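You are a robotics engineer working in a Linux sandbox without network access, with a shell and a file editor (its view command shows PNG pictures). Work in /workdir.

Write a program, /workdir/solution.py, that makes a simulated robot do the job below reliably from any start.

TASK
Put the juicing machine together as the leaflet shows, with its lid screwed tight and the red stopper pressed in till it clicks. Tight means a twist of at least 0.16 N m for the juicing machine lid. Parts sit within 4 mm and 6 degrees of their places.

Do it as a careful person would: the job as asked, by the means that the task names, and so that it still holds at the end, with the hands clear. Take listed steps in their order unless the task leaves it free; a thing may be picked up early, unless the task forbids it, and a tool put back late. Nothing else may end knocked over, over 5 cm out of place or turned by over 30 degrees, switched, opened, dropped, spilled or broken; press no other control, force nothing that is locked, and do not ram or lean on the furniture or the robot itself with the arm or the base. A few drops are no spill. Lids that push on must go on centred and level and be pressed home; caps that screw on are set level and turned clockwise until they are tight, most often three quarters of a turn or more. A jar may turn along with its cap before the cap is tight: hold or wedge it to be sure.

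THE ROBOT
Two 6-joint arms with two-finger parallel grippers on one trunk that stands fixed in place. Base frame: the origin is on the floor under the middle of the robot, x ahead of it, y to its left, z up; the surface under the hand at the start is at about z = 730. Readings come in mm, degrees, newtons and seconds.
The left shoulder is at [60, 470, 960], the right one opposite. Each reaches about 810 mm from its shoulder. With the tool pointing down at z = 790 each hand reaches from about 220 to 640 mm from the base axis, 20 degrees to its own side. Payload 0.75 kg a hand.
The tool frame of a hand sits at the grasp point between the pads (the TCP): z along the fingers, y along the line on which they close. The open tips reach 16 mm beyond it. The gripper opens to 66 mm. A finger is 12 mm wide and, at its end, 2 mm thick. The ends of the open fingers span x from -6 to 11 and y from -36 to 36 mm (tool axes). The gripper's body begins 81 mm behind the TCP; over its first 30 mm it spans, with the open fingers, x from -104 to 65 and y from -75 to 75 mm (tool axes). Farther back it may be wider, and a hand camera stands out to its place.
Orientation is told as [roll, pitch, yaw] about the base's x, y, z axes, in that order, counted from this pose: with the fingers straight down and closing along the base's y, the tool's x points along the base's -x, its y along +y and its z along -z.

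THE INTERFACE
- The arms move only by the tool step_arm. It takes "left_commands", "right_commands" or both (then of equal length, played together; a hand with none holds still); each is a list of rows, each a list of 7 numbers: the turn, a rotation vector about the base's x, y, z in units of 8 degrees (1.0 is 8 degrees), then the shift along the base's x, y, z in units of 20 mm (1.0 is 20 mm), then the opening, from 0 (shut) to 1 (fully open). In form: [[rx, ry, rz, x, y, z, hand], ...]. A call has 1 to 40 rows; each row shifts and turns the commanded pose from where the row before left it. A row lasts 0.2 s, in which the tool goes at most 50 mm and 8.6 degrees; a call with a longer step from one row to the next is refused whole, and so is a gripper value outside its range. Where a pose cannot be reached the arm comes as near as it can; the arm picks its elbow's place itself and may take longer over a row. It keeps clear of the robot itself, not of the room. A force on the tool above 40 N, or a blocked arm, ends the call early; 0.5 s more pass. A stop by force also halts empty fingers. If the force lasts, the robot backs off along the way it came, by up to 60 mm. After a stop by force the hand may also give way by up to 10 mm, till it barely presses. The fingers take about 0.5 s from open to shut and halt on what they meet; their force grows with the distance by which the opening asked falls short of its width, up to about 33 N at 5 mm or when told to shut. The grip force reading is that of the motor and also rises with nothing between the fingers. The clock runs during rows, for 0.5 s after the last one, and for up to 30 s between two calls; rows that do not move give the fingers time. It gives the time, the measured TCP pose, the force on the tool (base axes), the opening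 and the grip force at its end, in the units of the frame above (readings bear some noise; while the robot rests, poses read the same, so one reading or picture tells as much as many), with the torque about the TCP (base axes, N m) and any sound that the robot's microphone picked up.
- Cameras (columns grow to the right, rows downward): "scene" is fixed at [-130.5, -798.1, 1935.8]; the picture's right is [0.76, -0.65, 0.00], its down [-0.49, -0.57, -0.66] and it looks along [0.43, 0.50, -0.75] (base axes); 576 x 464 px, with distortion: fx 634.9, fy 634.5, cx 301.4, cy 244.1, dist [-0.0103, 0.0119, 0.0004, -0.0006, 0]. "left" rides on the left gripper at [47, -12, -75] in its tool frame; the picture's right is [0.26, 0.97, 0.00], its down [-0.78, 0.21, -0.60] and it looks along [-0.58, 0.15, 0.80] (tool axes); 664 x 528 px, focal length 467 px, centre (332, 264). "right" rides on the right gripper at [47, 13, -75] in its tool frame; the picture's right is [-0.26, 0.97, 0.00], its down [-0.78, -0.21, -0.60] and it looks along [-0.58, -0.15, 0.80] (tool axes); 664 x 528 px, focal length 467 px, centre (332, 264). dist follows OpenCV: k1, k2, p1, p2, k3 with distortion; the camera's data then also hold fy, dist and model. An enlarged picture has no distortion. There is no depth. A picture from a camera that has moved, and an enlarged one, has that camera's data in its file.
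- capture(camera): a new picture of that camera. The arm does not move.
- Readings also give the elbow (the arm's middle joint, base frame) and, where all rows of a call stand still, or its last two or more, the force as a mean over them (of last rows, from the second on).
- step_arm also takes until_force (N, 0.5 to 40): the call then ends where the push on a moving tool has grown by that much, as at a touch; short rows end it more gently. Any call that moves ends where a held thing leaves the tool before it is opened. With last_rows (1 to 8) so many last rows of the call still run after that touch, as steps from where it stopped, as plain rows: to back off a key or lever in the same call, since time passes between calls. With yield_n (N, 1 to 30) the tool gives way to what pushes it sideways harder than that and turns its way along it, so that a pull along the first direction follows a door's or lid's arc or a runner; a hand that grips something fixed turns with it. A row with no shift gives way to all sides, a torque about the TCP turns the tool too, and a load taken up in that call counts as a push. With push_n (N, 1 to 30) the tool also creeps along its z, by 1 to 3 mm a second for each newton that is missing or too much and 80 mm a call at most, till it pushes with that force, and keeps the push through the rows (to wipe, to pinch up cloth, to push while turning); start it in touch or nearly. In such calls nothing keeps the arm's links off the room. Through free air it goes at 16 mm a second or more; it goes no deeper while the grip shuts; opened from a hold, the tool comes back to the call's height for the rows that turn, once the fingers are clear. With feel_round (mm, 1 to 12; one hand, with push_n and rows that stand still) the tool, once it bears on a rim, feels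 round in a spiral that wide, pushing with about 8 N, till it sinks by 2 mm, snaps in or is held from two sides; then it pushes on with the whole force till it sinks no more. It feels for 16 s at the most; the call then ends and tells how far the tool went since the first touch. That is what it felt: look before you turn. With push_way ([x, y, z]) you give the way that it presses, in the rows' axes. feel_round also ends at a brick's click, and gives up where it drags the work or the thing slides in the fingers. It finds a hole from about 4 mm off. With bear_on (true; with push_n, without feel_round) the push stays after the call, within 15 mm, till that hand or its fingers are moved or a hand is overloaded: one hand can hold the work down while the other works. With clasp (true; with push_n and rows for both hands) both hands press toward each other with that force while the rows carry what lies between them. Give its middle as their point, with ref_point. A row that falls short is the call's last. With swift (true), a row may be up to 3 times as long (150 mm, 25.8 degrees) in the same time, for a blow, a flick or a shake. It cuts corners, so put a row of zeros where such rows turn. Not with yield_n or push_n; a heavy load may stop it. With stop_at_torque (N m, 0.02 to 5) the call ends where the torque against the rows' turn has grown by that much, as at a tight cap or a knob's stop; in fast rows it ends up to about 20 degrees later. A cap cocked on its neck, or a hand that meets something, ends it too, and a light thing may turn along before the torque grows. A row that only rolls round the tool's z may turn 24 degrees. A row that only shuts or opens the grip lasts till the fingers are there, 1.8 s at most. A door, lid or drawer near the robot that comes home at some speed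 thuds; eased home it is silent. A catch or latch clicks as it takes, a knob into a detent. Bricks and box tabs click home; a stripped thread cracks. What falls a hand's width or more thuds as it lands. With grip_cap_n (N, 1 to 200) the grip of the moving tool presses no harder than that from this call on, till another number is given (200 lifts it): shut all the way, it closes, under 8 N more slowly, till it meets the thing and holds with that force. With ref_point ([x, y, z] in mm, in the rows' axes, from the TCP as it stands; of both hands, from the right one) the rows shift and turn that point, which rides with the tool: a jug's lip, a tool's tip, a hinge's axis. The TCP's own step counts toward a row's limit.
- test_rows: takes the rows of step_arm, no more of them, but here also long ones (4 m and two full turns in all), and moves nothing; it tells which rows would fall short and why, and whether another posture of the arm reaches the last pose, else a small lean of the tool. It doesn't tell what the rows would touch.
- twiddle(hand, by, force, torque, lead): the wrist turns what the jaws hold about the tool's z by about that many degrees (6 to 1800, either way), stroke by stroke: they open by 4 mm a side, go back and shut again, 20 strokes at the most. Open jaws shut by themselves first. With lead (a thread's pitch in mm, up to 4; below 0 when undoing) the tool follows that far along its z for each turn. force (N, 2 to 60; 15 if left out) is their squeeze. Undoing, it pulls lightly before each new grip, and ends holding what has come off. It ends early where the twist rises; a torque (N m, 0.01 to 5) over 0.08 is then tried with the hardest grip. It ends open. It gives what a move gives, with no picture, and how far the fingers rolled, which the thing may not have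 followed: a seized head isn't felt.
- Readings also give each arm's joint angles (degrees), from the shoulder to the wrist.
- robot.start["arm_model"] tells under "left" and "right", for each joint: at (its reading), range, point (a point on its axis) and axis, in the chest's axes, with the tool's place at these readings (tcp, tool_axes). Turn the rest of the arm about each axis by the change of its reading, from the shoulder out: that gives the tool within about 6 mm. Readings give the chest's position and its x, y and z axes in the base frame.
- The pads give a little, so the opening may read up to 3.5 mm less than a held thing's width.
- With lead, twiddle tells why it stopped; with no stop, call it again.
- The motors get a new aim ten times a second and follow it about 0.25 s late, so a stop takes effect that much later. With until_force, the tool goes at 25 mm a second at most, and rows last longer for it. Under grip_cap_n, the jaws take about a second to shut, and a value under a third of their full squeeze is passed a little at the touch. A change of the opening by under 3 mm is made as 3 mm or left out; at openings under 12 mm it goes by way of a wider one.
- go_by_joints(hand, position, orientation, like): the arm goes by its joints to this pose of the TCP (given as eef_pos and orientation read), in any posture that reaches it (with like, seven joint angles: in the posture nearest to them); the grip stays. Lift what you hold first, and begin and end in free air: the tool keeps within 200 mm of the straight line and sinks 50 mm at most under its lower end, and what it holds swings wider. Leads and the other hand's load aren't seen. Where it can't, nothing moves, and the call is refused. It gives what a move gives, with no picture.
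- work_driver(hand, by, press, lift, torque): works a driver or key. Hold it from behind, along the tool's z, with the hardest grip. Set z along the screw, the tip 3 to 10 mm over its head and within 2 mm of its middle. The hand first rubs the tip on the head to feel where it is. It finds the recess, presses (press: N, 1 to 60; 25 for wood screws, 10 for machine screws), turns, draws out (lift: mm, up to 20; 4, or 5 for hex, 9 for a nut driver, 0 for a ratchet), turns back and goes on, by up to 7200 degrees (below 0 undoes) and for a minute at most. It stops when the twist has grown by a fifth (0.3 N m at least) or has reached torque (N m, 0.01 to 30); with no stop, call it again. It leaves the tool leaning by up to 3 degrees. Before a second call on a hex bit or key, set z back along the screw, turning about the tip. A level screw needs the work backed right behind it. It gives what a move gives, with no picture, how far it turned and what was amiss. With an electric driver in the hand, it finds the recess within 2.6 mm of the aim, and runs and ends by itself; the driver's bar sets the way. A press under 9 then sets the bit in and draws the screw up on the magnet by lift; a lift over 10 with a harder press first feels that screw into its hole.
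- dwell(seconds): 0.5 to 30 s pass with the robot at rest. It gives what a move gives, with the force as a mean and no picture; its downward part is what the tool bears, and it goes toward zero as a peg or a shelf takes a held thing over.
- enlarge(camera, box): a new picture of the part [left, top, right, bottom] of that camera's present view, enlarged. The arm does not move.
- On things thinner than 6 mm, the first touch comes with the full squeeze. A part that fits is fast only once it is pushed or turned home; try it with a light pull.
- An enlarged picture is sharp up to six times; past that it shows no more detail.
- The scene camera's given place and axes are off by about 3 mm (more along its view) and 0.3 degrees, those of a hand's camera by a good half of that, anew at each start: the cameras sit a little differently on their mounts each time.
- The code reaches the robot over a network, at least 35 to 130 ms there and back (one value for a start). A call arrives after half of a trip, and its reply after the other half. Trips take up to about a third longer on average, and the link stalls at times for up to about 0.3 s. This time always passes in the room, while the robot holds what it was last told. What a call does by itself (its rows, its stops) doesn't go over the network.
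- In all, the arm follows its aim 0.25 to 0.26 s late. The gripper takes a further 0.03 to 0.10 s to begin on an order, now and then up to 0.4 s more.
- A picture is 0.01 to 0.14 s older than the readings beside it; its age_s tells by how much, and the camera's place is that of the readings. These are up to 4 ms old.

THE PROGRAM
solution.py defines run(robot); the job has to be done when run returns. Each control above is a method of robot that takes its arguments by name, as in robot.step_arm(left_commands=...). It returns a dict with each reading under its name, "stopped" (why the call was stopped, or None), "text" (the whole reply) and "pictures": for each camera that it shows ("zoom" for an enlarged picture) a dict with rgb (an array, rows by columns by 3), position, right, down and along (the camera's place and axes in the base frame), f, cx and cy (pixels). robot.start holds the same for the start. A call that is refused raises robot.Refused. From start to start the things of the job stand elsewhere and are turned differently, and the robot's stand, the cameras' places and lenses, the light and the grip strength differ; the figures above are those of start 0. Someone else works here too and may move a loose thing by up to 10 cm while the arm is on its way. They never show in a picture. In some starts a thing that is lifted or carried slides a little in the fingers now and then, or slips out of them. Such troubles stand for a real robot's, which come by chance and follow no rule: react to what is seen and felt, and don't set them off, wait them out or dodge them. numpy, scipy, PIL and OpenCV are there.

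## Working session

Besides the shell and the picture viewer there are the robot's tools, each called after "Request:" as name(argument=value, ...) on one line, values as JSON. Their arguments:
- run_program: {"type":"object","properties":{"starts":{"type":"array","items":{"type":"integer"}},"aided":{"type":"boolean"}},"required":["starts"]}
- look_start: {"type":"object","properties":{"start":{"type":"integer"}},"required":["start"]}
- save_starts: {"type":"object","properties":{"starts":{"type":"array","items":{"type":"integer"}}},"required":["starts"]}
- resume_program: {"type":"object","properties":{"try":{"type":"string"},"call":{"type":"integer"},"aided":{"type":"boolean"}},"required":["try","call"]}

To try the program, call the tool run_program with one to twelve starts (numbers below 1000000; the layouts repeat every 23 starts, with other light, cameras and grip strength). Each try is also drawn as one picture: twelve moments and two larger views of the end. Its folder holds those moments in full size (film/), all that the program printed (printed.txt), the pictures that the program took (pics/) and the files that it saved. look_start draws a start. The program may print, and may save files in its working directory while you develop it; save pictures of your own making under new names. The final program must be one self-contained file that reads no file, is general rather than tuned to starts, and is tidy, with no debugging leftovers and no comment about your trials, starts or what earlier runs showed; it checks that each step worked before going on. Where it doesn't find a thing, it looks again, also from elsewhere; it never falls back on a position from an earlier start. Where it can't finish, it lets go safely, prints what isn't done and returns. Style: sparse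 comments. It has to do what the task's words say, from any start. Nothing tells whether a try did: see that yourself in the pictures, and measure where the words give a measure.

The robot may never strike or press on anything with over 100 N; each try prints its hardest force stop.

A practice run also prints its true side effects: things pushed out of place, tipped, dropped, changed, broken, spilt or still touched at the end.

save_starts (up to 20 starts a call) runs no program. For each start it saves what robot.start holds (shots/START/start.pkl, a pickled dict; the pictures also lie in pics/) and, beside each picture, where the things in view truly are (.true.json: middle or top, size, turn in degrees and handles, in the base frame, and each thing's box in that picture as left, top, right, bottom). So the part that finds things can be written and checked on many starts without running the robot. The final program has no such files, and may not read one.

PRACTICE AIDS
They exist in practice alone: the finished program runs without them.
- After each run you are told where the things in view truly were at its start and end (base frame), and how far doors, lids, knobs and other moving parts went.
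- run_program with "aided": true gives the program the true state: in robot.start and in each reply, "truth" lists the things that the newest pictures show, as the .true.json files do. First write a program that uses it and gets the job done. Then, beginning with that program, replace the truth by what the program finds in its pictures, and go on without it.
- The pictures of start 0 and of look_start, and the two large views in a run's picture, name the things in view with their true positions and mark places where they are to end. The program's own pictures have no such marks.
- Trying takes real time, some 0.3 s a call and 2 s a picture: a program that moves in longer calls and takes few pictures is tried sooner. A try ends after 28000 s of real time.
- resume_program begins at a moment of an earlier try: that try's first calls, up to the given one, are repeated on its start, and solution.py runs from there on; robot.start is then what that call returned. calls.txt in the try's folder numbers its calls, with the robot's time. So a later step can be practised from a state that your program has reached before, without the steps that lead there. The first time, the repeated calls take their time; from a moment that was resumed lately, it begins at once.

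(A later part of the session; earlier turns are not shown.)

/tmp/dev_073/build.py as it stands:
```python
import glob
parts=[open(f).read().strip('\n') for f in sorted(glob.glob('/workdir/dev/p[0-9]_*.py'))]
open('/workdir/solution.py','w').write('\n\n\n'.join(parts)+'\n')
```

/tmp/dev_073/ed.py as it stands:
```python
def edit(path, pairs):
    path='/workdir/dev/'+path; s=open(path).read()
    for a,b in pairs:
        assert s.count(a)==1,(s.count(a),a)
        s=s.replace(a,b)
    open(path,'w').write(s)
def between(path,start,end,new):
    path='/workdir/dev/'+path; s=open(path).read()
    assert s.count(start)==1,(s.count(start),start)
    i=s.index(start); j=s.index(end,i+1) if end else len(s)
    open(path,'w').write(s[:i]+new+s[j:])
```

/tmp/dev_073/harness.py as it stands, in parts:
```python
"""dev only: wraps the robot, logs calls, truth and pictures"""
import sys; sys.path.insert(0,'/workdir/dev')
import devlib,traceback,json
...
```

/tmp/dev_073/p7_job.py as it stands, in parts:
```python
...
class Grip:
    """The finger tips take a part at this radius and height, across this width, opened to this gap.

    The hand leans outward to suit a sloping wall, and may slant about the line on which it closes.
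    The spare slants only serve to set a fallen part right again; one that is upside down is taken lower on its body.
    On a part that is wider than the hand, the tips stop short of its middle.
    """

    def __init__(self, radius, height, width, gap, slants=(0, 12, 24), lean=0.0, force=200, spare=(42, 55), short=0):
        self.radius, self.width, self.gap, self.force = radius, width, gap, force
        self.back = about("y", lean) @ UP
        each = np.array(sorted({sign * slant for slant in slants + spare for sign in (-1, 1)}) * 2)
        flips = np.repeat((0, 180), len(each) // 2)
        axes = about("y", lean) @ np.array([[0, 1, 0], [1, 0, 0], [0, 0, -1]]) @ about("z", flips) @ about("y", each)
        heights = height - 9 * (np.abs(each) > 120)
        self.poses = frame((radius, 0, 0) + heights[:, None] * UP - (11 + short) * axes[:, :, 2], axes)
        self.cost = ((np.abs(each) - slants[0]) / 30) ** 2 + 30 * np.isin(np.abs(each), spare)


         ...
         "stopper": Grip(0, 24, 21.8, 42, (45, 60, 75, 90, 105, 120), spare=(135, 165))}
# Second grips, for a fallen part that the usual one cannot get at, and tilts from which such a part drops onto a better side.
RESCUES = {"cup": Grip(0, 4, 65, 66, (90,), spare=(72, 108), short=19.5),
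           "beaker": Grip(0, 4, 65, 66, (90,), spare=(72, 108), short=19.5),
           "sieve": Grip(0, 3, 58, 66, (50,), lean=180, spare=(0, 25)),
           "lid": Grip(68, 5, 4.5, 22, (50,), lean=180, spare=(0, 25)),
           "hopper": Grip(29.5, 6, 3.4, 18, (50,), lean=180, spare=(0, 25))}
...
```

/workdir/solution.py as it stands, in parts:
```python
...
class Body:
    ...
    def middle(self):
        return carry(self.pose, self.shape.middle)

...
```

```bash
cd /workdir; sed -n 451,890p dev/p7_job.py
```

```text
        """Sets the load down where it is easy to take again."""
        body = arm.load
        pose = self.landing(arm, self.free_spots(arm, body))
        self.mover.travel(arm, shifted(pose @ inverse(body.local), UP * 30))
        self.find_load(arm, 1.5, [arm])
        self.mover.reach(arm, shifted(pose @ inverse(body.local), UP * 8), 2.0, speed=40)
        self.let_down(arm)
        self.eyes.assume(body, pose)
        body.fallen = tilt_of(pose) > 1

    def let_down(self, arm):
        """Lowers the load onto whatever is under it, and lets go."""
        body = arm.load
        height = carry(body.pose, body.shape.corners)[:, 2].min() - floor_under(self.world, body.place[None])[0]
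        self.sink(arm, Seat(None, shifted(body.pose, -UP * height)), arm.pose, -4)
        self.release(arm)

    def press(self, body, seat):
        """Pushes the part straight down with the finger tips, one of them on its high side, ever harder."""
        world, mover, grip = self.world, self.mover, PRESSES[body.name]
        holds = (TURNS[:, None] @ grip.poses).reshape(-1, 4, 4)
        poses = seat.pose @ holds
        arms = list(world.arms.values())
        cost = np.array([self.costs(arm, body, grip, poses, shifted(poses, UP * 45)) for arm in arms])
        cost += np.tile(10 * grip.cost, len(TURNS)) + grip.gap * np.abs(poses[:, :2, 0] @ body.pose[:2, 2])
        if not np.isfinite(cost.min()):
            raise Failure(f"no way to press the {body.name}")
        cost += [[length_of(arm.pose, pose) / 200 for pose in poses] for arm in arms]
        i, j = np.unravel_index(cost.argmin(), cost.shape)
        arm, hold = arms[i], holds[j]
        self.eyes.watch(world.other(arm), body, seat.pose, [poses[j], shifted(poses[j], UP * 100)])
        _, height, tilt = seat.offset(body)
        raised = max(height, 0) + 6 + body.shape.radius * np.sin(tilt * DEG)
        if tilt > 8:
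            top = (carry(body.pose, UP * body.shape.height) - seat.pose[:3, 3]) * (1, 1, 0)
            hold = shifted(hold, unit(top) * min(norm(top), 4.5) @ seat.pose[:3, :3])
        if length_of(arm.pose, shifted(seat.pose @ hold, UP * (raised + 20))) > 25:
            mover.travel(arm, shifted(seat.pose @ hold, UP * (raised + 20)))
        self.eyes.examine(body, [arm, world.other(arm)])
        mover.jaws(arm, grip.gap)
        mover.reach(arm, shifted(seat.pose @ hold, UP * raised), 1.0, speed=40)
        for push in np.arange(3, 30, 1.5):
            home = seat.pose @ hold
            reply = mover.strain(arm, shifted(home, UP * (arm.place[2] - home[2, 3] - 1)), -push * UP, 2)
            sunk = body.name == "seal" and arm.place[2] - home[2, 3] < 3
            if reply["stopped"] or world.clicked() or arm.force[2] > (22 if sunk else 32) or sunk and push >= 15:
                break
        mover.relax(arm)
        mover.straight(arm, shifted(arm.pose, UP * 35), 50)

    def roll_to(self, arm, angle):
        """Turns the open hand on the spot, to this angle of its last joint."""
        left = angle - arm.joints(arm.read)[5]
        count = int(abs(left) / 8) + 1
        self.mover.roll(arm, left / count, count)

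    def wind(self, arm):
        """One clockwise stroke, in small steps once the twist rises. Returns whether it got tight."""
        lead = LID_TRAVEL / LID_TURN
        for _ in range(12):
            count = min(int((160 - arm.joints(arm.read)[5]) / 6), 40)
            if count < 2:
                break
            if self.mover.roll(arm, 6, count, lead, stop_at_torque=0.25)["stopped"]:
                for _ in range(10):
                    if self.mover.roll(arm, 2, 1, lead)[arm.name + "_ft_torque"][2] >= LID_TORQUE:
                        return True
                    if arm.joints(arm.read)[5] > 160:
                        break
        return False

    def screw(self, lid):
        """Turns the lid by its chute till it is tight, coming in from the side. Returns how far it went."""
        world, mover, turned = self.world, self.mover, 0.0
        arm = min(world.arms.values(), key=lambda arm: norm(arm.shoulder - lid.place))
        back = unit((arm.shoulder - lid.place) * (1, 1, 0))
        upright = frame(carry(lid.pose, (0, 0, 45)), about("z", bearing(-back)) @ DOWN_POSE)
        hold, entry = inverse(lid.pose) @ upright, arm.joints(upright)[5] - arm.offsets[5]
        self.eyes.watch(world.other(arm), lid, lid.pose, [upright @ spun(angle) for angle in (0, 90, 180, 270)])
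        self.approach(arm, lid, hold, FULL_GAP, back, 52)
        try:
            for force in (24, 24, 200, 200):
                self.roll_to(arm, -150)
                mover.reach(arm, frame(carry(lid.pose, hold[:3, 3]), about("z", bearing(-arm.pose[:3, 0])) @ DOWN_POSE))
                mover.jaws(arm, 0, grip_cap_n=force)
                mover.strain(arm, arm.pose, -3 * UP)
                start = arm.joints(arm.read)[5]
                tight = self.wind(arm)
                turned += arm.joints(arm.read)[5] - start
                mover.relax(arm)
                mover.jaws(arm, FULL_GAP, grip_cap_n=200)
                if tight:
                    return turned
            raise Failure("the lid does not get tight")
        finally:
            self.roll_to(arm, entry)
            mover.straight(arm, shifted(arm.pose, back * 70), 50)


# ---------------------------------------------------------------- the job

class Job:
    def __init__(self, robot):
        self.world = World(robot)
        self.mover = Mover(self.world)
        self.eyes = Eyes(self.world, self.mover)
        self.hands = Hands(self.world, self.mover, self.eyes)
        self.things, self.arms, self.base = self.world.things, self.world.arms, self.world.things["base"]
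        self.seats = {name: Seat(self.things[below], frame(point), *heights)
                      for name, (below, point, *heights) in SEATS.items()}
        self.trays = [self.things[name + " tray"] for name in self.arms]
        self.owner = {name: arm for arm in self.arms.values() for name in SIDES[arm.name]}
        self.todo = list(SEATS)

    @property
    def heading(self):
        return bearing(self.base.pose[:3, 0])

    def gaps(self, steps, bodies):
        """How near the base's plate comes to these bodies after each of the steps."""
        tree = cKDTree(np.concatenate([carry(body.pose, body.shape.skin(SKIN_STEP))[:, :2] for body in bodies]))
        sides = [np.linspace(a, b, int(norm(b - a) / 8) + 2) for a, b in self.base.shape.lines if a[2] < 5]
        rim = carry(self.base.pose, np.concatenate(sides))[:, :2] + steps[..., None, :2]
        return tree.query(rim, distance_upper_bound=30)[0].min(-1)

    def best_pull(self, arm):
        """The shift of the base after which this arm can point straight down at it, and how awkward that is."""
        lengths = np.arange(0, 300, 5)
        steps = lengths[:, None] * np.array([polar(1, angle) for angle in range(0, 360, 3)])[:, None]
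        gaps = np.minimum.accumulate(self.gaps(steps, self.trays)[:, 1:], axis=1)
        steps = steps[:, :-1]
        places = self.base.place + steps
        near, far = (np.linalg.norm((places - each.shoulder)[..., :2], axis=2) for each in (arm, self.world.other(arm)))
        excess = [(16 - gaps) / 2, (near - 525) / 6, (far - 595) / 12, (375 - places[..., 0]) / 8]
        cost = (np.maximum(excess, 0) ** 2).sum(0) + (steps[..., 1] / 50) ** 2 + lengths[:-1] / 500
        return steps.reshape(-1, 3)[cost.argmin()], cost.min()

    def place_base(self):
        """Has the base stand square where one of the arms can point straight down at it."""
        for _ in range(4):
            pulls = {arm: self.best_pull(arm) for arm in self.arms.values()}
            arm = min(pulls, key=lambda arm: pulls[arm][1] + 5 * (norm(pulls[arm][0]) > 25))
            if norm(pulls[arm][0]) <= 25 and abs(self.heading) < 15:
                break
            self.make_room(pulls[arm][0])
            self.pull_base(arm)

    def make_room(self, step):
        """Moves loose parts out of the base's way."""
        for body in (self.things[name] for name in self.todo):
            if not body.parent and self.gaps(np.linspace(0, 1.1, 30)[:, None] * step, [body]).min() < 16:
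                self.eyes.inspect(body)
                self.move(body)

    def way_to_move(self, arm, body):
        """How awkward it is for this arm to move the part, and the hold; best is one that stands it up."""
        if toppled(body):
            hold, _, cost = self.hands.choose(arm, body, Seat(None, frame(self.hands.free_spots(arm, body)[0])))
            if np.isfinite(cost):
                return cost, hold
        hold, _, cost = self.hands.choose(arm, body)
        return cost + 100 * toppled(body), hold

    def move(self, body):
        """Moves a loose part to a better place on the table. One that is too far for its arm goes to the other."""
        for body.grip in [grips[body.name] for grips in (GRIPS, RESCUES) if body.name in grips]:
            ways = {arm: self.way_to_move(arm, body) for arm in self.arms.values()}
            arm = min(ways, key=lambda arm: ways[arm][0] + AWKWARD * (arm is not self.owner[body.name]))
            cost, hold = ways[arm]
            if np.isfinite(cost):
                break
        else:
            raise Failure(f"no way to hold the {body.name}")
        self.owner[body.name] = arm
        self.eyes.park(self.world.other(arm))
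        self.hands.pick(arm, body, hold)
        self.hands.set_aside(arm)

    def take_collar(self, arm):
        """Grips the base where a pull leaves it square, with the other hand watching. Returns the hold."""
        base, grip, other = self.base, GRIPS["base"], self.world.other(arm)
        holds, step = spun(COLLAR)[:, None] @ grip.poses, self.best_pull(arm)[0]
        space = Space(self.world, arm, [base, other], grip.gap)
        ends = [pose @ holds for pose in (base.pose, shifted(base.pose, step))]
        cost = 2 * grip.cost + sum(space.cost(poses, shifted(poses, UP * 40)) for poses in ends)
        # Unless it is held on the side to which it goes, the base swings round.
        swing = norm(step) * wrapped(bearing(step) - self.heading - COLLAR) / 200
        cost += ((self.heading + swing[:, None]) / 7.5) ** 2
        if not np.isfinite(cost.min()):
            raise Failure("no way to hold the base")
        best = np.unravel_index(cost.argmin(), cost.shape)
        self.eyes.view(other, np.array([(base.place[0] + 330) / 2, base.place[1], TABLE + 100]), 90, (32, 45), base,
                       [poses[best] for poses in ends])
        self.eyes.confirm(base, [other])
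        self.hands.approach(arm, base, holds[best], grip.gap, UP, 26)
        self.mover.jaws(arm, 0)
        return holds[best]

    def pull_base(self, arm):
        """Draws the base nearer by its collar, till it is there, swings round or slips out of the fingers."""
        world, mover, base, other = self.world, self.mover, self.base, self.world.other(arm)
        hold = self.take_collar(arm)
        height, askew, drag, stalls = arm.place[2], max(abs(self.heading) + 4, 12), 10.0, 0
        for _ in range(30):
            step = self.best_pull(arm)[0]
            arrived = norm(step) < (16 if stalls else 6) and abs(self.heading) < 12
            if arrived or abs(self.heading) > askew or arm.gap < 2:
                break
            step = unit(step) * min(norm(step), 22)
            # The waist is weak, so a base that sticks is rocked along the arm's own line.
            step = step + (stalls > 0) * (-1) ** stalls * 14 * unit((arm.shoulder - arm.place) * (1, 1, 0))
            steer, before = about("z", np.clip(-self.heading, -4, 4)), arm.place
            point = base.place + step + steer @ (before - base.place)
            aim = frame(np.r_[point[:2], height], steer @ (base.pose @ hold)[:3, :3])
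            mover.strain(arm, aim, drag * unit(step) + 8 * UP)
            moved = (arm.place - before) * (1, 1, 0)
            stalls = stalls + 1 if moved @ step < 0.25 * norm(step) ** 2 else 0
            drag = np.clip(norm(arm.force[:2]), 8, 25)
            base.local = shifted(base.pose, moved)
            world.loosen(base, np.r_[3, 3, 0, 0, 0, 2 * DEG])
            world.look("scene", base.place + UP * 60, 400)
            world.look(other.name)
        mover.relax(arm)
        mover.jaws(arm, GRIPS["base"].gap)
        mover.straight(arm, shifted(arm.pose, UP * 50))
        world.loosen(base, np.r_[2, 2, 0, 0, 0, 1 * DEG])
        world.seen.discard(base)
        self.eyes.confirm(base, [other])

    def seat_for(self, arm, body):
        """A far hand has to slant, which leaves it no room deep in the bowl; it lets the seal slide down the shaft."""
        seat = self.seats[body.name]
        if body.name == "seal" and norm((self.base.place - arm.shoulder)[:2]) > 550:
            return Seat(seat.below, seat.local, seat.top, seat.gates[:1], engaged=37, floor=32)
        return seat

    def find(self, body):
        """Finds a loose part. One that is nowhere on the table may have fallen into its place."""
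        try:
            self.eyes.inspect(body)
        except Missing:
            self.look_into(body)

    def look_into(self, body):
        seat = self.seats[body.name]
        for arm in self.arms.values():
            self.eyes.view(arm, carry(seat.pose, body.shape.middle), 70, (50, 38, 62))
        body.local = shifted(seat.pose, UP * (seat.gates[0] + 1))
        self.follow(body)

    def bring(self, body):
        """Takes the part from where it is to its seat."""
        hands = self.hands
        for moves in range(3):
            arm, body.grip = self.owner[body.name], GRIPS[body.name]
            seat = self.seat_for(arm, body)
            if body.parent is None:
                self.find(body)
            if self.seated(body) or self.ready_to_press(body):
                return
            hold, planned, cost = hands.choose(arm, body, seat)
            if cost < AWKWARD * (1 + 3 * moves):
                break
            self.move(body)
        else:
            raise Failure(f"no way to bring the {body.name} to its place")
        busy = [shifted(planned, UP * height) for height in (seat.gates[-1], seat.floor)]
        busy += [shifted(planned, UP * seat.top + hover(arm, seat))]
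        busy += [shifted(body.pose @ hold, UP * height) for height in (0, 70)]
        self.eyes.watch(self.world.other(arm), body, shifted(seat.pose, UP * seat.gates[-1]), busy)
        self.eyes.confirm(self.base, [self.world.other(arm)])
        hands.pick(arm, body, hold)
        hands.lower(arm, seat, planned)
        hands.release(arm)

    def locate(self, body, drop):
        """Finds the part on the machine: most likely it has sunk by this much, or else it is caught on the way."""
        seat, start = self.seats[body.name], body.pose
        height = seat.offset(body)[1]
        arms = sorted(self.arms.values(), key=lambda arm: norm(arm.place - body.middle))
        likely = shifted(levelled(start) if height - drop < 3 else start, -UP * drop)
        guesses = [(likely, spread(1.5, 2)), (start, spread(3, 4))]
        guesses += [(shifted(start, UP * (gate - height)), spread(3, 4)) for gate in seat.gates if gate < height]
        self.eyes.doubt(seat.below)

        def share(guess):
            self.world.put(body, *guess, self.base)
            return self.eyes.examine(body, arms)

        if share(guesses[0]) < PLAIN and share(max(guesses, key=share)) * body.shape.contrast < 0.3:
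            self.fell(body, start[:3, 3])
            raise Failure(f"cannot see the {body.name} on the machine")

    def follow(self, body):
        """Finds a part that has been let go over its seat; one that needs pressing stops short."""
        seat = self.seats[body.name]
        height = seat.offset(body)[1]
        self.locate(body, max(height - seat.gates[-1], 0) if body.name in PRESSES else height)

    def fell(self, body, point):
        """The part is likely on the table below this point, any way up."""
        self.eyes.assume(body, frame((*point[:2], floor_under(self.world, point[None])[0])) @ resting(body))
        body.fallen = True

    def seated(self, body):
        aside, height, tilt = self.seats[body.name].offset(body)
        return aside < 3.5 and -LID_TRAVEL - 3 < height < 2.5 and tilt < max(4, 120 / body.shape.size)

    def ready_to_press(self, body):
        seat = self.seats[body.name]
        aside, height, tilt = seat.offset(body)
        return body.name in PRESSES and aside < 4.5 and -3 < height < seat.gates[0] - 3 and tilt < 30

    def press_home(self, body):
        """The stopper has to click. The seal is silent: it is pressed till it sinks no more."""
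        seat = self.seats[body.name]
        for _ in range(4):
            aside, height, _ = seat.offset(body)
            if self.world.clicked() or aside > 4.5:
                break
            self.hands.press(body, seat)
            self.locate(body, height)
            if height - seat.offset(body)[1] < 3:
                break
        if body.name == "stopper" and not self.world.clicked():
            raise Failure("the stopper does not click")

    def tighten(self, lid):
        turned = self.hands.screw(lid)
        self.world.loosen(self.things["bowl"], np.r_[1, 1, 0, 0, 0, 3 * DEG])
        self.locate(lid, min(turned / LID_TURN, 1) * LID_TRAVEL)
        if self.seats["lid"].offset(lid)[1] > 2 - LID_TRAVEL:
            raise Failure("the lid is not screwed down")

    def install(self, body):
        """Does whatever is still missing for the part to sit in its place."""
        name, seat = body.name, self.seats[body.name]
        if "bowl" in self.todo:
            self.place_base()
        if not (body.parent and (self.seated(body) or self.ready_to_press(body))):
            self.world.heard = ""
            self.bring(body)
            self.follow(body)
        if name in PRESSES:
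            self.press_home(body)
        if not (self.seated(body) or name == "stopper" and seat.offset(body)[1] < 4):
            raise Failure(f"the {name} is not seated")
        if name == "lid":
            self.tighten(body)

    def review(self):
        """Looks again at the parts that stand loosely on the machine; one that is gone is due again."""
        for name in ("pusher", "hopper", "sieve", "beaker", "cup"):
            body, arm = self.things[name], self.arms["left" if name == "cup" else "right"]
            if name not in self.todo and body not in self.world.seen:
                self.eyes.view(arm, body.middle, 70, (42, 28, 55), body)
                if body not in self.world.seen and self.eyes.examine(body, [arm]) < SEEN / 2:
                    self.world.attach(body, None)
                    self.todo.insert(0, name)

    def recover(self):
        """Frees the hands after a step that went wrong, and finds the base again if it has been moved."""
        for arm in self.arms.values():
            if arm.opening == 0:
                self.mover.relax(arm)
            if arm.load and not self.hands.holding(arm):
                self.dropped(arm)
            elif arm.opening == 0 and not arm.load:
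                self.mover.jaws(arm, min(arm.gap + 20, FULL_GAP), grip_cap_n=200)
                self.mover.straight(arm, shifted(arm.pose, UP * 40), 50)
        moved = self.base.vague
        if moved:
            self.eyes.inspect(self.base)
        for arm in self.arms.values():
            if arm.load:
                self.hands.set_aside(arm)
        if moved:
            self.review()

    def dropped(self, arm):
        """The load is out of the fingers: it is either on the machine or on the table below the hand."""
        body = arm.load
        self.hands.release(arm)
        if self.seats[body.name].offset(body)[0] < 20:
            self.follow(body)
        else:
            self.fell(body, body.place)

    def attempt(self, step, *arguments):
        try:
            step(*arguments)
            return True
        except (Failure, self.world.robot.Refused, ValueError, cv2.error) as failure:
            print(f"setback: {failure}")
            return False

    def persist(self, step):
        if not any(self.attempt(self.recover) and self.attempt(step) for _ in range(ATTEMPTS)):
            raise Failure(f"gave up after {ATTEMPTS} attempts")

    def next_part(self):
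        self.install(self.things[self.todo[0]])
        self.todo.pop(0)

    def stand_back(self):
        for arm in self.arms.values():
            self.eyes.view(arm, self.base.place + UP * 190, 110, (35, 25, 45), self.base)

    def assemble(self):
        self.persist(self.eyes.survey)
        for _ in range(3):
            while self.todo:
                self.persist(self.next_part)
            self.persist(self.stand_back)
            self.persist(self.review)
            if not self.todo:
                return
        raise Failure("the parts do not stay in their places")

    def withdraw(self):
        """Leaves unfinished work with the hands empty and out of the way."""
        self.attempt(self.recover)
        for arm in self.arms.values():
            if arm.load:
                self.attempt(self.hands.let_down, arm)
            self.attempt(self.eyes.park, arm)


def run(robot):
    job = Job(robot)
    try:
        job.assemble()
    except Failure as failure:
        print(failure)
        job.withdraw()
    print("not done: " + ", ".join(job.todo) if job.todo else "the juicing machine is put together")
```

```bash
cd /workdir; cat > /tmp/e.py <<'EOF'
import sys; sys.path.insert(0,'/workdir/dev')
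from ed import *
edit('p7_job.py',[
('''    On a part that is wider than the hand, the tips stop short of its middle.
''',''),
('spare=(42, 55), short=0):','spare=(42, 55)):'),
('(11 + short) * axes','11 * axes'),
('''# Second grips, for a fallen part that the usual one cannot get at, and tilts from which such a part drops onto a better side.
RESCUES = {"cup": Grip(0, 4, 65, 66, (90,), spare=(72, 108), short=19.5),
           "beaker": Grip(0, 4, 65, 66, (90,), spare=(72, 108), short=19.5),
           "sieve": Grip(0, 3, 58, 66, (50,), lean=180, spare=(0, 25)),
''','''# Second grips for a part that is upside down, and tilts at which it is set down so that it tips onto a better side.
RESCUES = {"sieve": Grip(0, 3, 58, 66, (50,), lean=180, spare=(0, 25)),
'''),
])
EOF
python3 /tmp/e.py; python3 dev/build.py; cat dev/r3.py; cat dev/harness.py | head -150; cp dev/r3.py solution.py
```

```text
"""practice only: resumes just after a drop that is listed in the log of an earlier try"""
import sys; sys.path.insert(0,'/workdir/dev')
from harness import *
import harness,re
def case(robot):
    for d in sorted(glob.glob('/workdir/runs/0[7-9]*_start*'))[::-1]:
        if not os.path.exists(d+'/calls.pkl'): continue
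        for l in open(d+'/log.txt'):
            w=l.split()
            if len(w)>3 and w[2]=='INJECT' and abs(float(w[0])-robot.start['time'])<1.5:
                calls=pickle.load(open(d+'/calls.pkl','rb')); n=int(w[1][1:]); r=calls[n-1][2]
                if norm(np.subtract(r['left_eef_pos'],robot.start['left_eef_pos']))+norm(np.subtract(r['right_eef_pos'],robot.start['right_eef_pos']))<6: return int(d.split('start')[1]),w[3],n
def run(robot):
    number,name,call=case(robot); job=afresh(robot,number,name,call)
    class Lost(Exception): pass
    _li=Job.look_into
    def li(j,b):
        try: _li(j,b); P('IN SEAT',b.name)
        except Failure: raise Lost()
    Job.look_into=li
    def go():
        b=job.things[name]; arm=min(job.arms.values(),key=lambda a:a.gap); at=arm.place.copy(); P('INJECTED',name,at)
        for _ in range(2):
            for n in ('scene','left','right'): job.world.look(n)
        job.fell(b,at); devlib.ATTEMPTS=4
        job.persist(job.next_part)
    guarded(go,job)
"""dev only: wraps the robot, logs calls, truth and pictures"""
import sys; sys.path.insert(0,'/workdir/dev')
import devlib,traceback,json
from devlib import *
class Spy:
    def __init__(s,robot):
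        s.robot=robot; s.start=robot.start; s.Refused=robot.Refused; s.calls=[]; s.truth={}; s.t=0; s.take(robot.start); s.last={}; s.n0=0
    def take(s,r):
        s.fresh={NAMES[t['name']]:t for t in r.get('truth',[]) if t['name'] in NAMES}; s.truth.update(s.fresh); s.t=r.get('time',s.t)
    def __getattr__(s,k):
        def f(**a):
            r=getattr(s.robot,k)(**a); s.take(r)
            if 'left_eef_pos' in r: s.last={q:v for q,v in r.items() if q not in('pictures','truth')}
            s.calls.append((k,a,{q:v for q,v in r.items() if q not in('pictures','truth','arm_model')}))
            s.pics=r.get('pictures')
            extra=[l for l in r['text'].split('\n') if not l.startswith(('left_','right_','left joints','right joints','chest','time','stops so far','stopped in'))] if k not in('capture','enlarge') else []
            if r.get('stopped') or extra: P('   !!',k,r.get('stopped'),extra)
            return r
        return f
LOG=None; SPY=None
def P(*a): print('%4.0f #%d'%(SPY.t,SPY.n0+len(SPY.calls)),*a,file=LOG,flush=True)
def wrap(cls,name,before=None,after=None):
    if not hasattr(cls,name): return
    f=getattr(cls,name)
    def g(s,*a,**k):
        if before: before(s,*a,**k)
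        r=f(s,*a,**k)
        if after: after(s,r,*a,**k)
        return r
    setattr(cls,name,g)
def true_off(n):
    T=SPY.truth
    if n not in T or 'base' not in T: return ''
    t=T[n]; B=true_pose(T['base']); c=carry(inverse(B),t['centre'])
    return 'true%s in base %s z %s tilt %s yaw %.0f'%('' if n in SPY.fresh else '(old)',c[:2].round(1),np.array(t['foot_top_z'])-730,t['tilt'],wrapped(t['yaw']-T['base']['yaw']))
def instrument():
    def look_after(w,found,name,*a,**k):
        P('    look',name,' '.join('%s%s%.0f'%(b.name[:5].replace(' ',''),'?' if b.vague else ':',100*v) for b,v in found.items()) or 'NONE')
        if SAVE:
            pic=w.picture; e,_=w.edges(pic,w.known()); cv2.imwrite('o%04d.jpg'%(SPY.n0+len(SPY.calls)),draw(pic,e) if len(e.points) else pic.rgb[...,::-1])
    wrap(World,'look',after=look_after)
    def reach_after(m,r,arm,pose,within=1,point=None,*a,**k):
        t=twist_between(arm.pose,pose); P('   reach',arm.name,t[:3].round(1),(t[3:]/DEG).round(1))
    wrap(Mover,'reach',after=reach_after)
    def nudge_after(m,r,arm,pose,point,*a,**k):
        if k.get('touching'): t=twist_between(arm.pose,pose); P('   nudge',arm.name,'z %.1f'%(arm.place[2]-730),t[:3].round(1),(t[3:]/DEG).round(1),arm.force)
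    wrap(Mover,'nudge',after=nudge_after)
    wrap(Mover,'jaws',after=lambda m,r,arm,gap,**k:P('   jaws',gap,'->',arm.gap,r[arm.name+'_grasp_force']))
    def exam_after(e,r,body,*a,**k):
        j=JOB; p=inverse(j.base.pose)@body.pose; arm=body.parent if isinstance(body.parent,Arm) else None
        s='%.2f in base %s'%(r,carry(p,body.shape.middle)[:2].round(1))+' z %.1f'%p[2,3]
        if body.name in j.seats and j.seats[body.name].offset(body)[0]<60: s+=' off %.1f z %.1f tilt %.1f'%j.seats[body.name].offset(body)
        P('  held' if arm else '  free',body.name,s,*(('F',arm.force) if arm else ()),'|',true_off(body.name))
    wrap(Eyes,'examine',after=exam_after)
    def refind_after(e,r,body,views):
        t=SPY.truth.get(body.name,{}); ev=[v.evidence(body,body.pose[None],False) for v in views]
        P('  refind',body.name,'%.2f'%r,body.middle.round(),'tilt %.0f'%tilt_of(body.pose),'shares',np.round(LAST[0],2),'ev',[(round(float(a[0]),2),round(float(b[0]),2)) for a,b in ev],'n',[len(e.world.edges(v.picture,[body])[0].points) for v in views],'| true',t.get('centre'),t.get('tilt'))
    LAST=[0]; wrap(Eyes,'trial',after=lambda e,r,*a:LAST.__setitem__(0,r))
    wrap(Eyes,'refind',after=refind_after)
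    def spot_after(e,r,arm,body,*a):
        if r in (0,1): return
        t=SPY.truth.get(body.name,{}); v=View(e.world,e.world.picture,e.world.cameras[arm.name]); ev=v.evidence(body,body.pose[None],False)
        P('  SPOT',body.name,'%.2f'%r,'ev %.2f/%.2f'%(ev[0][0],ev[1][0]),body.middle.round(),'tilt %.0f'%tilt_of(body.pose),'miss %.0f'%norm(body.middle-t.get('centre',0)),'true tilt',t.get('tilt'),'' if body.name in SPY.fresh else '(old)')
    wrap(Eyes,'spot',after=spot_after)
    wrap(Hands,'choose',after=lambda j,r,arm,body,*a,**k:P(' choose',body.name,'cost %.1f'%r[2],'z at pick',(body.pose@r[0])[:3,2],*(('put',r[1][:3,2],r[1][:3,3].round()) if r[1] is not None else ())))
    def strain_after(m,r,arm,pose,force,*a,**k):
        if force[2]<0: P('   strain',force[2],'z %.1f'%(arm.place[2]-730),twist_between(arm.pose,pose)[:2].round(1),arm.force)
    wrap(Mover,'strain',after=strain_after)
    wrap(Mover,'roll',after=lambda m,r,arm,*a,**k:P('   roll',a,'j6 %.0f'%arm.joints(arm.read)[5],'z %.1f'%(arm.place[2]-730),r[arm.name+'_ft_torque'][2],arm.force))
    if 1: wrap(Job,"best_pull",after=lambda j,r,*a:P('  pull',r[0].round(),'%.1f'%r[1],'base',j.base.place.round(1),'%.1f'%bearing(j.base.pose[:,0]),'true',true_pose(SPY.truth['base'])[:2,3].round() if 'base' in SPY.truth else '',SPY.truth.get('base',{}).get('yaw',-90)+90,[a.force for a in j.arms.values()]))
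    for cls,ns in ((Job,('pull_base','make_room','move','install','dropped','locate','stand_back','review')),(Eyes,('survey','inspect','watch','scan')),(Hands,('approach','pick','lower','release','press','screw','set_aside'))):
        for n in ns: wrap(cls,n,before=lambda j,*a,n=n,**k:P(('' if n in('survey','pull_base','install') else ' ')+n.upper(),*[getattr(x,'name',x) for x in a if isinstance(x,(str,Body,Arm,Exception))]))
    def inst_after(j,r,body):
        T(body.name); checkpoint(j,body.name)
    wrap(Job,'install',after=inst_after); wrap(Job,'pull_base',after=lambda j,r,*a:checkpoint(j,'pull'))
    def say(*a):
        e=sys.exc_info()[1]; tb=traceback.extract_tb(e.__traceback__) if e else []
        P('SAY',*a,' < '.join('%s:%d'%(t.name,t.lineno) for t in tb[::-1] if 'harness' not in t.filename))
    devlib.print=say
def full(robot,resume=None):
    job=begin(robot,resume)
    def go():
        if resume is not None: Eyes.survey=lambda s:None
        try: job.assemble()
        except Failure as e: P('EXC gave up',e,job.todo); print('gave up',job.todo); job.withdraw()
    guarded(go,job)
def checkpoint(job,tag):
    w=job.world; keep=w.robot,job.mover.robot,w.lenses,getattr(w,'picture',None); w.robot=job.mover.robot=w.picture=None
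    pickle.dump((SPY.n0+len(SPY.calls),job),open('ck_%s.pkl'%tag,'wb')); w.robot,job.mover.robot,w.lenses,w.picture=keep
    P('CHECKPOINT',tag)
SAVE=True
def begin(robot,resume=None):
    global LOG,SPY,JOB
    LOG=open('log.txt','w'); SPY=Spy(robot); instrument()
    if 'pictures' in robot.start and robot.start['time']==0: JOB=Job(SPY); return JOB
    SPY.n0,old=pickle.load(open(resume,'rb')); JOB=rebuild(old,SPY)
    return JOB
def rebuild(old,robot):
    w=old.world; w.robot=robot
    for n,b in w.things.items(): b.shape=SHAPES['tray' if 'tray' in n else n]
    keep=devlib.World; devlib.World=lambda r:w
    job=Job(robot); devlib.World=keep
    for n,b in w.things.items(): b.grip=getattr(b,'grip',None) or GRIPS.get(n)
    if not hasattr(w,'seen'):
        w.seen=set()
        for a in w.arms.values(): a.sag=SAG
        for b in w.things.values(): b.fallen=False
    for k in ('todo','owner','main'):
        if hasattr(old,k): setattr(job,k,getattr(old,k))
    return job
def finish():
    pickle.dump(SPY.calls,open('calls.pkl','wb')); import resource; P('cpu %.0f mem %d'%(time.process_time(),resource.getrusage(0).ru_maxrss/1000))
def T(*names): P('  TRUTH',*['%s: %s;'%(n,true_off(n)) for n in names])
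def guarded(f,job=None):
    try: f()
    except Exception as e:
        tb=traceback.extract_tb(e.__traceback__); P('EXC',type(e).__name__,e,' < '.join('%s:%d'%(t.name,t.lineno) for t in tb[::-1] if 'harness' not in t.filename)); print(type(e).__name__,e)
    if job: checkpoint(job,'end')
    finish()
def afresh(robot,number,first,n0):
    """a new Job in the middle of an earlier try: parts before `first` are seated, the rest are where the truth has them"""
    global LOG,SPY,JOB
    LOG=open('log.txt','w'); SPY=Spy(robot); SPY.n0=n0; instrument(); now=robot.start
    SPY.start=pickle.load(open('/workdir/shots/%d/start.pkl'%number,'rb')); JOB=job=Job(SPY); w=job.world; w.note(now)
    old={}
    for f in glob.glob('/workdir/shots/%d/pics/*.true.json'%number)+glob.glob('/workdir/shots/%d/pics/*.true.json'%(number%23)):
        d=json.load(open(f))
        for t in (d['things'] if isinstance(d,dict) else d):
            if t['name'] in NAMES: old.setdefault(NAMES[t['name']],t)
    SPY.capture(camera='scene'); T={**old,**SPY.truth}; order=list(SEATS); job.todo=order[order.index(first):]
    for n,k in (('base','base'),('left tray','trayL'),('right tray','trayR')):
        w.put(w.things[n],true_pose(T[k]),np.r_[2,2,0.3,0.002,0.002,DEG]); w.things[n].vague=False
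    for n in order:
        b=w.things[n]
        if n not in job.todo: w.put(b,shifted(job.seats[n].pose,-UP*5*(n=='lid')),spread(1,0.5),job.base); b.vague=False
        elif n!=first: job.eyes.assume(b,frame(true_pose(T[n])[:3,3],about('z',T[n]['yaw']+180))@resting(b) if n=='stopper' else true_pose(T[n]))
    for a in w.arms.values(): a.opening=min(a.gap/66,1)
    return job
```

```bash
cd /workdir; cat dev/p2_shapes.py; cat dev/p6_find.py
```

```text
# ---------------------------------------------------------------- the parts

DECK = 140.0
JUICE_SIDE, PULP_SIDE = 215.0, 145.0
SPOUT_RADIUS, SPOUT_TOP = 109.5, 24.0
RING_RADIUS, PLATE_TOP = 125.3, 11.0


def tray_shape():
    solids, lines = [Hull(box((-174, 174), (-159, 159), (0, 4.5)))], []
    for angle, half, side in ((0, 175, 140), (90, 160, 155), (180, 175, 140), (270, 160, 155)):
        solids.append(Hull(box((half - 2.7, half - 0.3), (-side - 10, side + 10), (0, 8.7), angle)))
        lines += [box([half - inset], (-side, side), [z], angle) for inset, z in ((0, 9), (3, 9), (0, 0.5))]
    return Shape(solids, lines=lines)


def base_shape():
    half = [(-153, 105), (-148, 117), (-136, 121.6), (-55, 121.6), (58.3, 62.8), (71, 47), (76.5, 22)]
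    outline = half + [(x, -y) for x, y in half[::-1]]
    seats = [tuple(polar(RING_RADIUS, side)[:2]) for side in (JUICE_SIDE, PULP_SIDE)]
    solids = [Hull([(x, y, z) for x, y in outline for z in (0, 10)]),
              Lathe([(66, 10), (69.4, 22), (69.4, DECK), (9.6, DECK), (9.6, 156), (7.3, 157), (7.3, 183), (0, 186)]),
              Lathe([(69.4, DECK), (69.4, 156), (65, 156), (65, DECK)])]
    solids += [Lathe([(42.5, 10), (42.5, 15), (39, 15), (39, 10)], at) for at in seats]
    rings = [(69.6, 128.6), (7.7, 183.2), (10, 155.7)]
    rings += [(r, 156.1, 0, 0, *span) for r in (65.0, 69.5) for span in ((-132, 132), (158, 202))]
    rings += [(r, z, *at) for at in seats for r, z in ((42.4, 14.7), (39.4, 14.3))]
    lines = [[(x, y, z) for x, y in outline + outline[:1]] for z in (3.7, 9.8)]
    return Shape(solids, rings, [(71, 40, 70.8, 120), (7.6, 158, 7.6, 182), (10, 143, 10, 155)], lines)


def bowl_shape():
    pulp, juice = ((62, 115), (-10.5, 10.5), (1.2, 21.5), PULP_SIDE), ((62, 99), (-10.5, 10.5), (1.2, 16.5), JUICE_SIDE)
    x, y, _ = polar(SPOUT_RADIUS, JUICE_SIDE)
    solids = [Lathe([(15.5, 0), (62.5, 0), (64.5, 85), (61.5, 85), (59, 5), (15.5, 5), (15.5, 0)], opaque=False),
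              Hull(box(*pulp)), Hull(box(*juice)),
              Lathe([(7, 0), (11.5, 0), (11.5, SPOUT_TOP), (7, SPOUT_TOP), (7, 0)], (x, y))]
    rings = [(64.7, 84.7), (61.5, 85), (62.3, 0.8), (58.5, 5.3), (15.5, 2.7),
             (11.6, 24.2, x, y), (7.2, 24.1, x, y), (11.2, -0.5, x, y)]
    cones = [(62.5, 0, 64.5, 85), (11.5, 0, 11.5, 23, x, y)]
    return Shape(solids, rings, cones, box_edges(*pulp) + box_edges(*juice), contrast=0.6)


def cage_shape():
    hoops = [Lathe([(53, 52.5), (57.7, 52.5), (57.7, 62), (53, 61), (53, 52.5)]),
             Lathe([(47, 0), (55.7, 1), (55.7, 8), (47, 8), (47, 0)])]
    bars = Lathe([(54, 8), (56, 53)], opaque=False)
    rings = [(57.8, 62), (53, 60.8), (53.2, 52.5), (57.5, 52.3), (55.8, 8), (47, 8), (55.5, 1.6), (47.2, 0.3)]
    return Shape(hoops + [bars], rings)


CUP_PROFILE = [(0, 0), (36.5, 0), (43, 95), (40, 95), (33.7, 4), (0, 4)]
SHAPES = {
    "base": base_shape(),
    "beaker": Shape([Lathe(CUP_PROFILE, opaque=False)],
                    [(43, 95), (40, 95), (41.8, 72), (40.5, 51.8), (39, 29.8), (36.4, 0), (33.9, 4.5)],
                    [(36.5, 0, 43, 95)], contrast=0.5),
    "cup": Shape([Lathe(CUP_PROFILE)], [(42.9, 95), (40, 95), (36.5, 0.5)], [(36.5, 0, 43, 95)]),
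    "sieve": Shape([Lathe([(0, 0), (25, 0), (38, 17), (38.5, 26.5), (46, 26.5), (46, 31), (35.5, 31), (34, 18),
                           (23.5, 2.5), (0, 2.5)])],
                   [(46, 31), (35.5, 31.1), (45.8, 26.6), (34, 18), (38, 17), (25, 0)], [(25, 0, 37, 16)]),
    "bowl": bowl_shape(),
    "seal": Shape([Lathe([(10.5, 1.5), (15, 0), (15, 5), (18.6, 5), (19, 19), (10.5, 19), (10.5, 1.5)])],
                  [(19, 19), (10.5, 19.1), (18.6, 5), (15.2, 0), (10.7, 1.7)],
                  [(18.8, 5, 19, 19), (15.4, 0.5, 15.4, 5)]),
    "cage": cage_shape(),
    "strainer": Shape([Lathe([(30, 0), (39, 1), (39, 8), (50.5, 67.5), (59, 67.5), (59.3, 74), (48.8, 74),
                              (47.5, 65.5), (37, 8), (30, 8), (30, 0)])],
                      [(59.3, 74), (48.8, 74), (58.8, 67.5), (47.5, 65.5), (38.7, 7.5), (39.2, 1.4)],
                      [(39.4, 8, 50.4, 67)]),
    "auger": Shape([Lathe([(0, 0), (26.4, 0), (33, 30), (34, 49.6), (20, 57.4), (10.8, 57.4), (10.7, 78), (0, 80)])],
                   [(10.7, 78), (10.9, 57.4), (34, 49.7), (27, 0.3)], [(10.9, 58, 10.9, 78)], contrast=0.75),
    "lid": Shape([Lathe([(66, 0), (70.3, 0), (70.3, 15), (60, 14.8), (66, 0)]),
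                  Lathe([(60, 14.8), (27, 15.5), (27, 81), (24, 81), (24, 12)], opaque=False)],
                 [(70.2, 15), (60, 14.8), (69.8, -0.5), (26.8, 79.8), (24, 80), (27, 15.5)], [(27, 15, 27, 80)],
                 contrast=0.85),
    "hopper": Shape([Lathe([(27.8, 1), (31.3, 0), (31, 17), (54.6, 43), (53, 44), (28, 18), (23, 17.5), (23, 14),
                            (28, 14), (27.8, 1)])],
                    [(54.6, 43.3), (22.8, 17.5), (31.4, 0.2), (27.8, 1)], [(31.3, 0, 31, 16), (30.6, 17, 54.5, 43)]),
    "pusher": Shape([Lathe([(0, 0), (21.3, 1), (21.3, 52), (27.6, 52), (28, 55.8), (14, 56.8), (16.8, 84.3),
                            (13, 89.7), (0, 90)])],
                    [(27.8, 56.2), (27.5, 51.5), (16.8, 84.3), (13, 89.7), (14, 56.8), (21.8, 1.8)],
                    [(21.3, 2, 21.3, 52), (14, 57, 16.9, 84)], contrast=0.85),
    "stopper": Shape([Lathe([(0, 0), (6.6, 0), (6.6, 14), (10.8, 14), (10.8, 29.5), (9, 31.4), (0, 31.4)])],
                     [(6.6, 0.4), (10.9, 14.1), (10.2, 31.5)], [(6.7, 1, 6.7, 14), (10.9, 14, 10.9, 30)]),
    "tray": tray_shape(),
}


def finger_shape(side):
    sections = [(16, -6, 7, 0, 2.5), (-40, -23, 24, 5, 24), (-50, -27, 28, 6, 26), (-71, -20, 20, 7, 26)]
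    return Shape([Hull([(x, side * y, z) for z, x0, x1, y0, y1 in sections for x in (x0, x1) for y in (y0, y1)], 2.0)])


FINGERS = {side: finger_shape(side) for side in (-1, 1)}
PALM = Shape([Hull(box((-22, 30), (-75, 75), (-100, -71)), 2.0), Hull(box((-42, 28), (-32, 32), (-215, -100)), 2.0),
              Hull(box((-118, -42), (-24, 24), (-152, -108)), 2.0)])
LINK = Shape([Hull(box((-28, 28), (-32, 32), (-20, 320)))])
STAND_FRONT, STAND_TOP = 177.0, 837.0
STAND = Shape([Hull(box((-150, STAND_FRONT), (-520, 520), (TABLE, STAND_TOP)), -2.0)])
# ---------------------------------------------------------------- finding things

# Colours as log green, log red over green and log green over blue.
PAINT = {"beaker": (5.1, -0.08, 0.0), "cup": (4.2, -0.05, -0.02), "sieve": (4.8, 0.6, 0.7),
         "bowl": (4.7, -0.13, -0.03), "seal": (4.8, 0.6, 0.7), "cage": (4.85, -0.37, 0.5),
         "strainer": (4.3, -0.04, -0.02), "auger": (4.3, 0.31, 0.26), "lid": (4.6, -0.1, -0.03),
         "hopper": (5.25, 0.0, 0.06), "pusher": (4.15, -0.03, -0.01), "stopper": (4.15, 1.1, 0.03),
         "left tray": (4.85, -0.28, 0.0), "right tray": (4.85, -0.28, 0.0)}
KEYED = ("base", "bowl", "left tray", "right tray")
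# The tilts at which a part can rest, the usual one first.
POSTURES = {"beaker": (0, 86), "cup": (0, 86), "sieve": (0, 180), "seal": (0, 88, 180), "cage": (0, 88),
            "strainer": (0, 73), "auger": (0, 84), "lid": (0, 124), "hopper": (0, 61, 180), "pusher": (0, 83),
            "stopper": (90, 180)}


class View:
    """A picture kept together with the pose that its camera had beside an anchor, a thing at rest."""

    def __init__(self, world, picture, anchor):
        self.picture, self.anchor = picture, anchor
        self.local = inverse(anchor.pose) @ picture.camera.pose
        level = np.log(cv2.blur(picture.rgb, (3, 3)).astype(np.float32) + 12)
        self.tint = np.dstack([level[..., 1], level[..., 0] - level[..., 1], level[..., 1] - level[..., 2]])
        cells = np.moveaxis(np.indices(picture.size // 8 + 1), 0, 2).reshape(-1, 2) * 8 + 4
        far = self.eye[:3, 3] + 3000 * picture.rays(self.eye, cells)
        hidden = np.any([shape.hides(pose, self.eye[:3, 3], far)
                         for arm in world.arms.values() for shape, pose in arm.solids()], axis=0)
        self.free = ~hidden.reshape(picture.size // 8 + 1)

    @property
    def eye(self):
        return self.anchor.pose @ self.local

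    def sample(self, poses, points):
        pixels, depth = self.picture.project(self.eye, carry_all(poses, points))
        whole = np.clip(pixels, 0, self.picture.size - 1).astype(np.int32)
        free = self.free[whole[..., 0] // 8, whole[..., 1] // 8]
        return pixels, whole, free & self.picture.inside(pixels) & (depth > 40)

    def evidence(self, body, poses, coarse):
        """How well the body would explain the picture at each pose, and how much of it would show."""
        shape, rng = body.shape, np.random.default_rng(0)
        score, shown = np.zeros((2, len(poses)))
        middles, depth = self.picture.project(self.eye, poses[:, :3, :3] @ shape.middle + poses[:, :3, 3])
        chosen = (depth > 60) & self.picture.inside(middles, -40)
        if not chosen.any():
            return score, shown
        poses = poses[chosen]
        eyes = np.einsum("nji,nj->ni", poses[:, :3, :3], self.eye[:3, 3] - poses[:, :3, 3])
        if body.name not in KEYED:
            poses = poses @ spun(np.arctan2(eyes[:, 1], eyes[:, 0]) / DEG)
            eyes = np.c_[np.hypot(eyes[:, 0], eyes[:, 1]), 0 * eyes[:, 0], eyes[:, 2]]
        eye = np.median(eyes, axis=0)
        points, tangents, _ = shape.edges(eye, shape.size / 20)
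        seen = rng.permutation(np.flatnonzero(~shape.hides(frame(), eye, points)))[:50 if coarse else 250]
        pixels, _, free = self.sample(poses, points[seen])
        along = self.sample(poses, points[seen] + tangents[seen])[0] - pixels
        blur = (3 if self.picture.f / np.median(depth[chosen]) < 1.3 else 6) if coarse else 1.5
        edge = self.picture.match(pixels, along[..., ::-1] * (1, -1), blur) * (blur / 1.5) ** 0.5
        score[chosen], shown[chosen] = (edge * free).mean(1), free.mean(1)
        if body.name in PAINT:
            points = rng.permutation(shape.skin(SKIN_STEP))[:120]
            _, whole, free = self.sample(poses, points[~shape.hides(frame(), eye, points)][:16 if coarse else 60])
            tolerance = np.r_[0.45, 0.09 + 0.2 * np.abs(PAINT[body.name][1:])]
            off = ((self.tint[whole[..., 1], whole[..., 0]] - PAINT[body.name]) / tolerance) ** 2
            weight = {"stopper": 1.5, "seal": 0.6}.get(body.name, 0.3)
            score[chosen] += weight * ((np.exp(-0.5 * off.sum(2)) - 0.3) * free).mean(1)
        return score, shown


def postures(body):
    return POSTURES.get(body.name, (0,))


def toppled(body):
    return body.lying and postures(body)[0] == 0


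def on_side(pose):
    return 45 < tilt_of(pose) < 135


def end_for_end(body, pose):
    middle = carry(pose, body.shape.middle)
    return shifted(spun(180) @ shifted(pose, -middle), middle)


def resting(body, tilt=None):
    """The body's pose over the point on which it rests."""
    tilt = postures(body)[0] if tilt is None else tilt
    pose = frame(axes=about("y", tilt)) @ frame(-UP * body.shape.middle)
    return shifted(pose, -UP * carry(pose, body.shape.corners)[:, 2].min())


def floor_under(world, points):
    height = np.full(len(points), TABLE)
    for tray in (world.things["left tray"], world.things["right tray"]):
        if tray.local is not None:
            height[(np.abs(carry(inverse(tray.pose), points)[:, :2]) < (172, 157)).all(1)] = TRAY
    base = world.things["base"]
    if base.local is not None:
        planes = base.shape.solids[0].planes
        level = carry(inverse(base.pose), points) * (1, 1, 0) + UP
        height[(level @ planes[:, :3].T + planes[:, 3] < 0).all(1)] = TABLE + PLATE_TOP
    return height


def grid(xs, ys, step, turns=(0,)):
    return np.stack(np.meshgrid(np.arange(*xs, step), np.arange(*ys, step), turns), 3).reshape(-1, 3)


def likeliest(world, body, views, xs, ys, tilt=None):
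    """The resting pose within these bounds that best explains the views."""
    large, posture = body.name == "base" or "tray" in body.name, resting(body, tilt)
    lying = on_side(posture)
    if large:
        heading = 0 if body.local is None else bearing(body.pose[:3, 0])
        spots = grid(xs, ys, 6.0, heading + np.arange(-6, 7, 3))
        rounds = [(6, 2, range(-4, 5)), (2, 1, (-0.5, 0, 0.5))]
    elif lying:
        spots = grid(xs, ys, 6.0, range(0, 360, 45))
        rounds = [(12, 3, range(0, 360, 15)), (3, 1, (-8, -4, 0, 4, 8))]
    else:
        spots = grid(xs, ys, 5.0)
        rounds = [(6, 1.5, [0])] + [(0, 1, range(0, 360, 2)), (2, 1, (-2, -1, 0, 1, 2))] * (body.name in KEYED)

    def rate(spots, coarse):
        points = spots * (1, 1, 0)
        points[:, 2] = TABLE if large else floor_under(world, points)
        poses, scores = frame(points, about("z", spots[:, 2])) @ posture, np.zeros(len(spots))
        for group in [spots[:, 2] == angle for angle in np.unique(spots[:, 2])] if lying else [slice(None)]:
            score, shown = np.sum([view.evidence(body, poses[group], coarse) for view in views], axis=0)
            scores[group] = score / (shown + 0.6)
        return scores, poses

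    if not large:
        behind = carry(inverse(world.things["left tray"].pose), spots * (1, 1, 0)) - LEAFLET.corners.min(0)
        spots = spots[((behind[:, 0] < -10) | (behind[:, 1] < 0)) & (spots[:, 0] > STAND_FRONT)]
    for other in world.known():
        if other is not body and "tray" not in other.name and not large:
            centre = other.middle if other.lying else other.place
            taken = np.linalg.norm(spots[:, :2] - centre[:2], axis=1) < min(other.shape.radius, 60)
            if other.name == "base" and not body.fallen:
                taken |= (np.abs(carry(inverse(other.pose), spots * (1, 1, 0))[:, :2] + (90, 0)) < (60, 115)).all(1)
            spots = spots[~taken]
    rough, results = rate(spots, True)[0], []
    for _ in range(3):
        spot = spots[rough.argmax()]
        rough[np.linalg.norm((spots - spot)[:, :2], axis=1) < 20] = -1
        for reach, step, turns in rounds:
            near = spot + grid((-reach, reach + 0.1), (-reach, reach + 0.1), step, turns)
            scores, poses = rate(near, False)
            spot = near[scores.argmax()]
        results.append((poses[scores.argmax()], scores.max()))
    return max(results, key=lambda result: result[1])[0]
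```

Request:
resume_program(try="071_start4", call=1160, aided=true)

```text
start 4: the program ran to its end; ended at 1729 s after 96 calls; force stops 3, the hardest at 48 N; side effects: slow auger was dropped, not set down; slow lid was dropped, not set down; slow cup was dropped, not set down; picture: runs/074_start4/film.png
truly, at the start (base frame, mm): juicing machine base middle [500.0, 47.0, 823.0], turned -85.0 degrees; pulp cup middle [523.0, -427.0, 782.0], turned -90.0 degrees; juice beaker middle [522.0, -227.0, 782.0], turned -90.0 degrees; froth sieve middle [437.0, -327.0, 750.0], turned -90.0 degrees; juicing bowl middle [613.0, 438.0, 777.0], turned -89.0 degrees; shaft seal middle [260.0, -98.0, 740.0], turned -55.0 degrees; wiper cage middle [647.0, -251.0, 766.0], turned -90.0 degrees; strainer basket middle [647.0, -401.0, 772.0], turned -90.0 degrees; juicing auger middle [520.0, 280.0, 775.0], turned -89.0 degrees; feed hopper middle [645.0, 283.0, 757.0], turned -89.0 degrees; food pusher middle [391.0, 307.0, 780.0], turned -123.0 degrees; juicing machine lid middle [446.0, 441.0, 775.0], turned -89.0 degrees; spout stopper middle [512.0, -313.0, 746.0], turned -86.0 degrees; juicing machine fittings tray middle [547.0, -327.0, 734.0], turned -90.0 degrees
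truly, at the end (base frame, mm): juicing machine base middle [336.0, 36.0, 823.0], turned -89.0 degrees; pulp cup middle [235.0, -142.0, 769.0], turned 147.0 degrees; juice beaker middle [273.0, -36.0, 788.0], turned -39.0 degrees; froth sieve middle [273.0, -35.0, 825.0], turned 118.0 degrees; juicing bowl middle [357.0, 37.0, 912.0], turned -91.0 degrees; feed hopper middle [375.0, 37.0, 1031.0], turned 30.0 degrees; food pusher middle [391.0, 307.0, 780.0], turned -123.0 degrees; juicing machine lid middle [376.0, 36.0, 985.0], turned 33.0 degrees; spout stopper middle [515.0, -313.0, 746.0], turned 4.0 degrees
```

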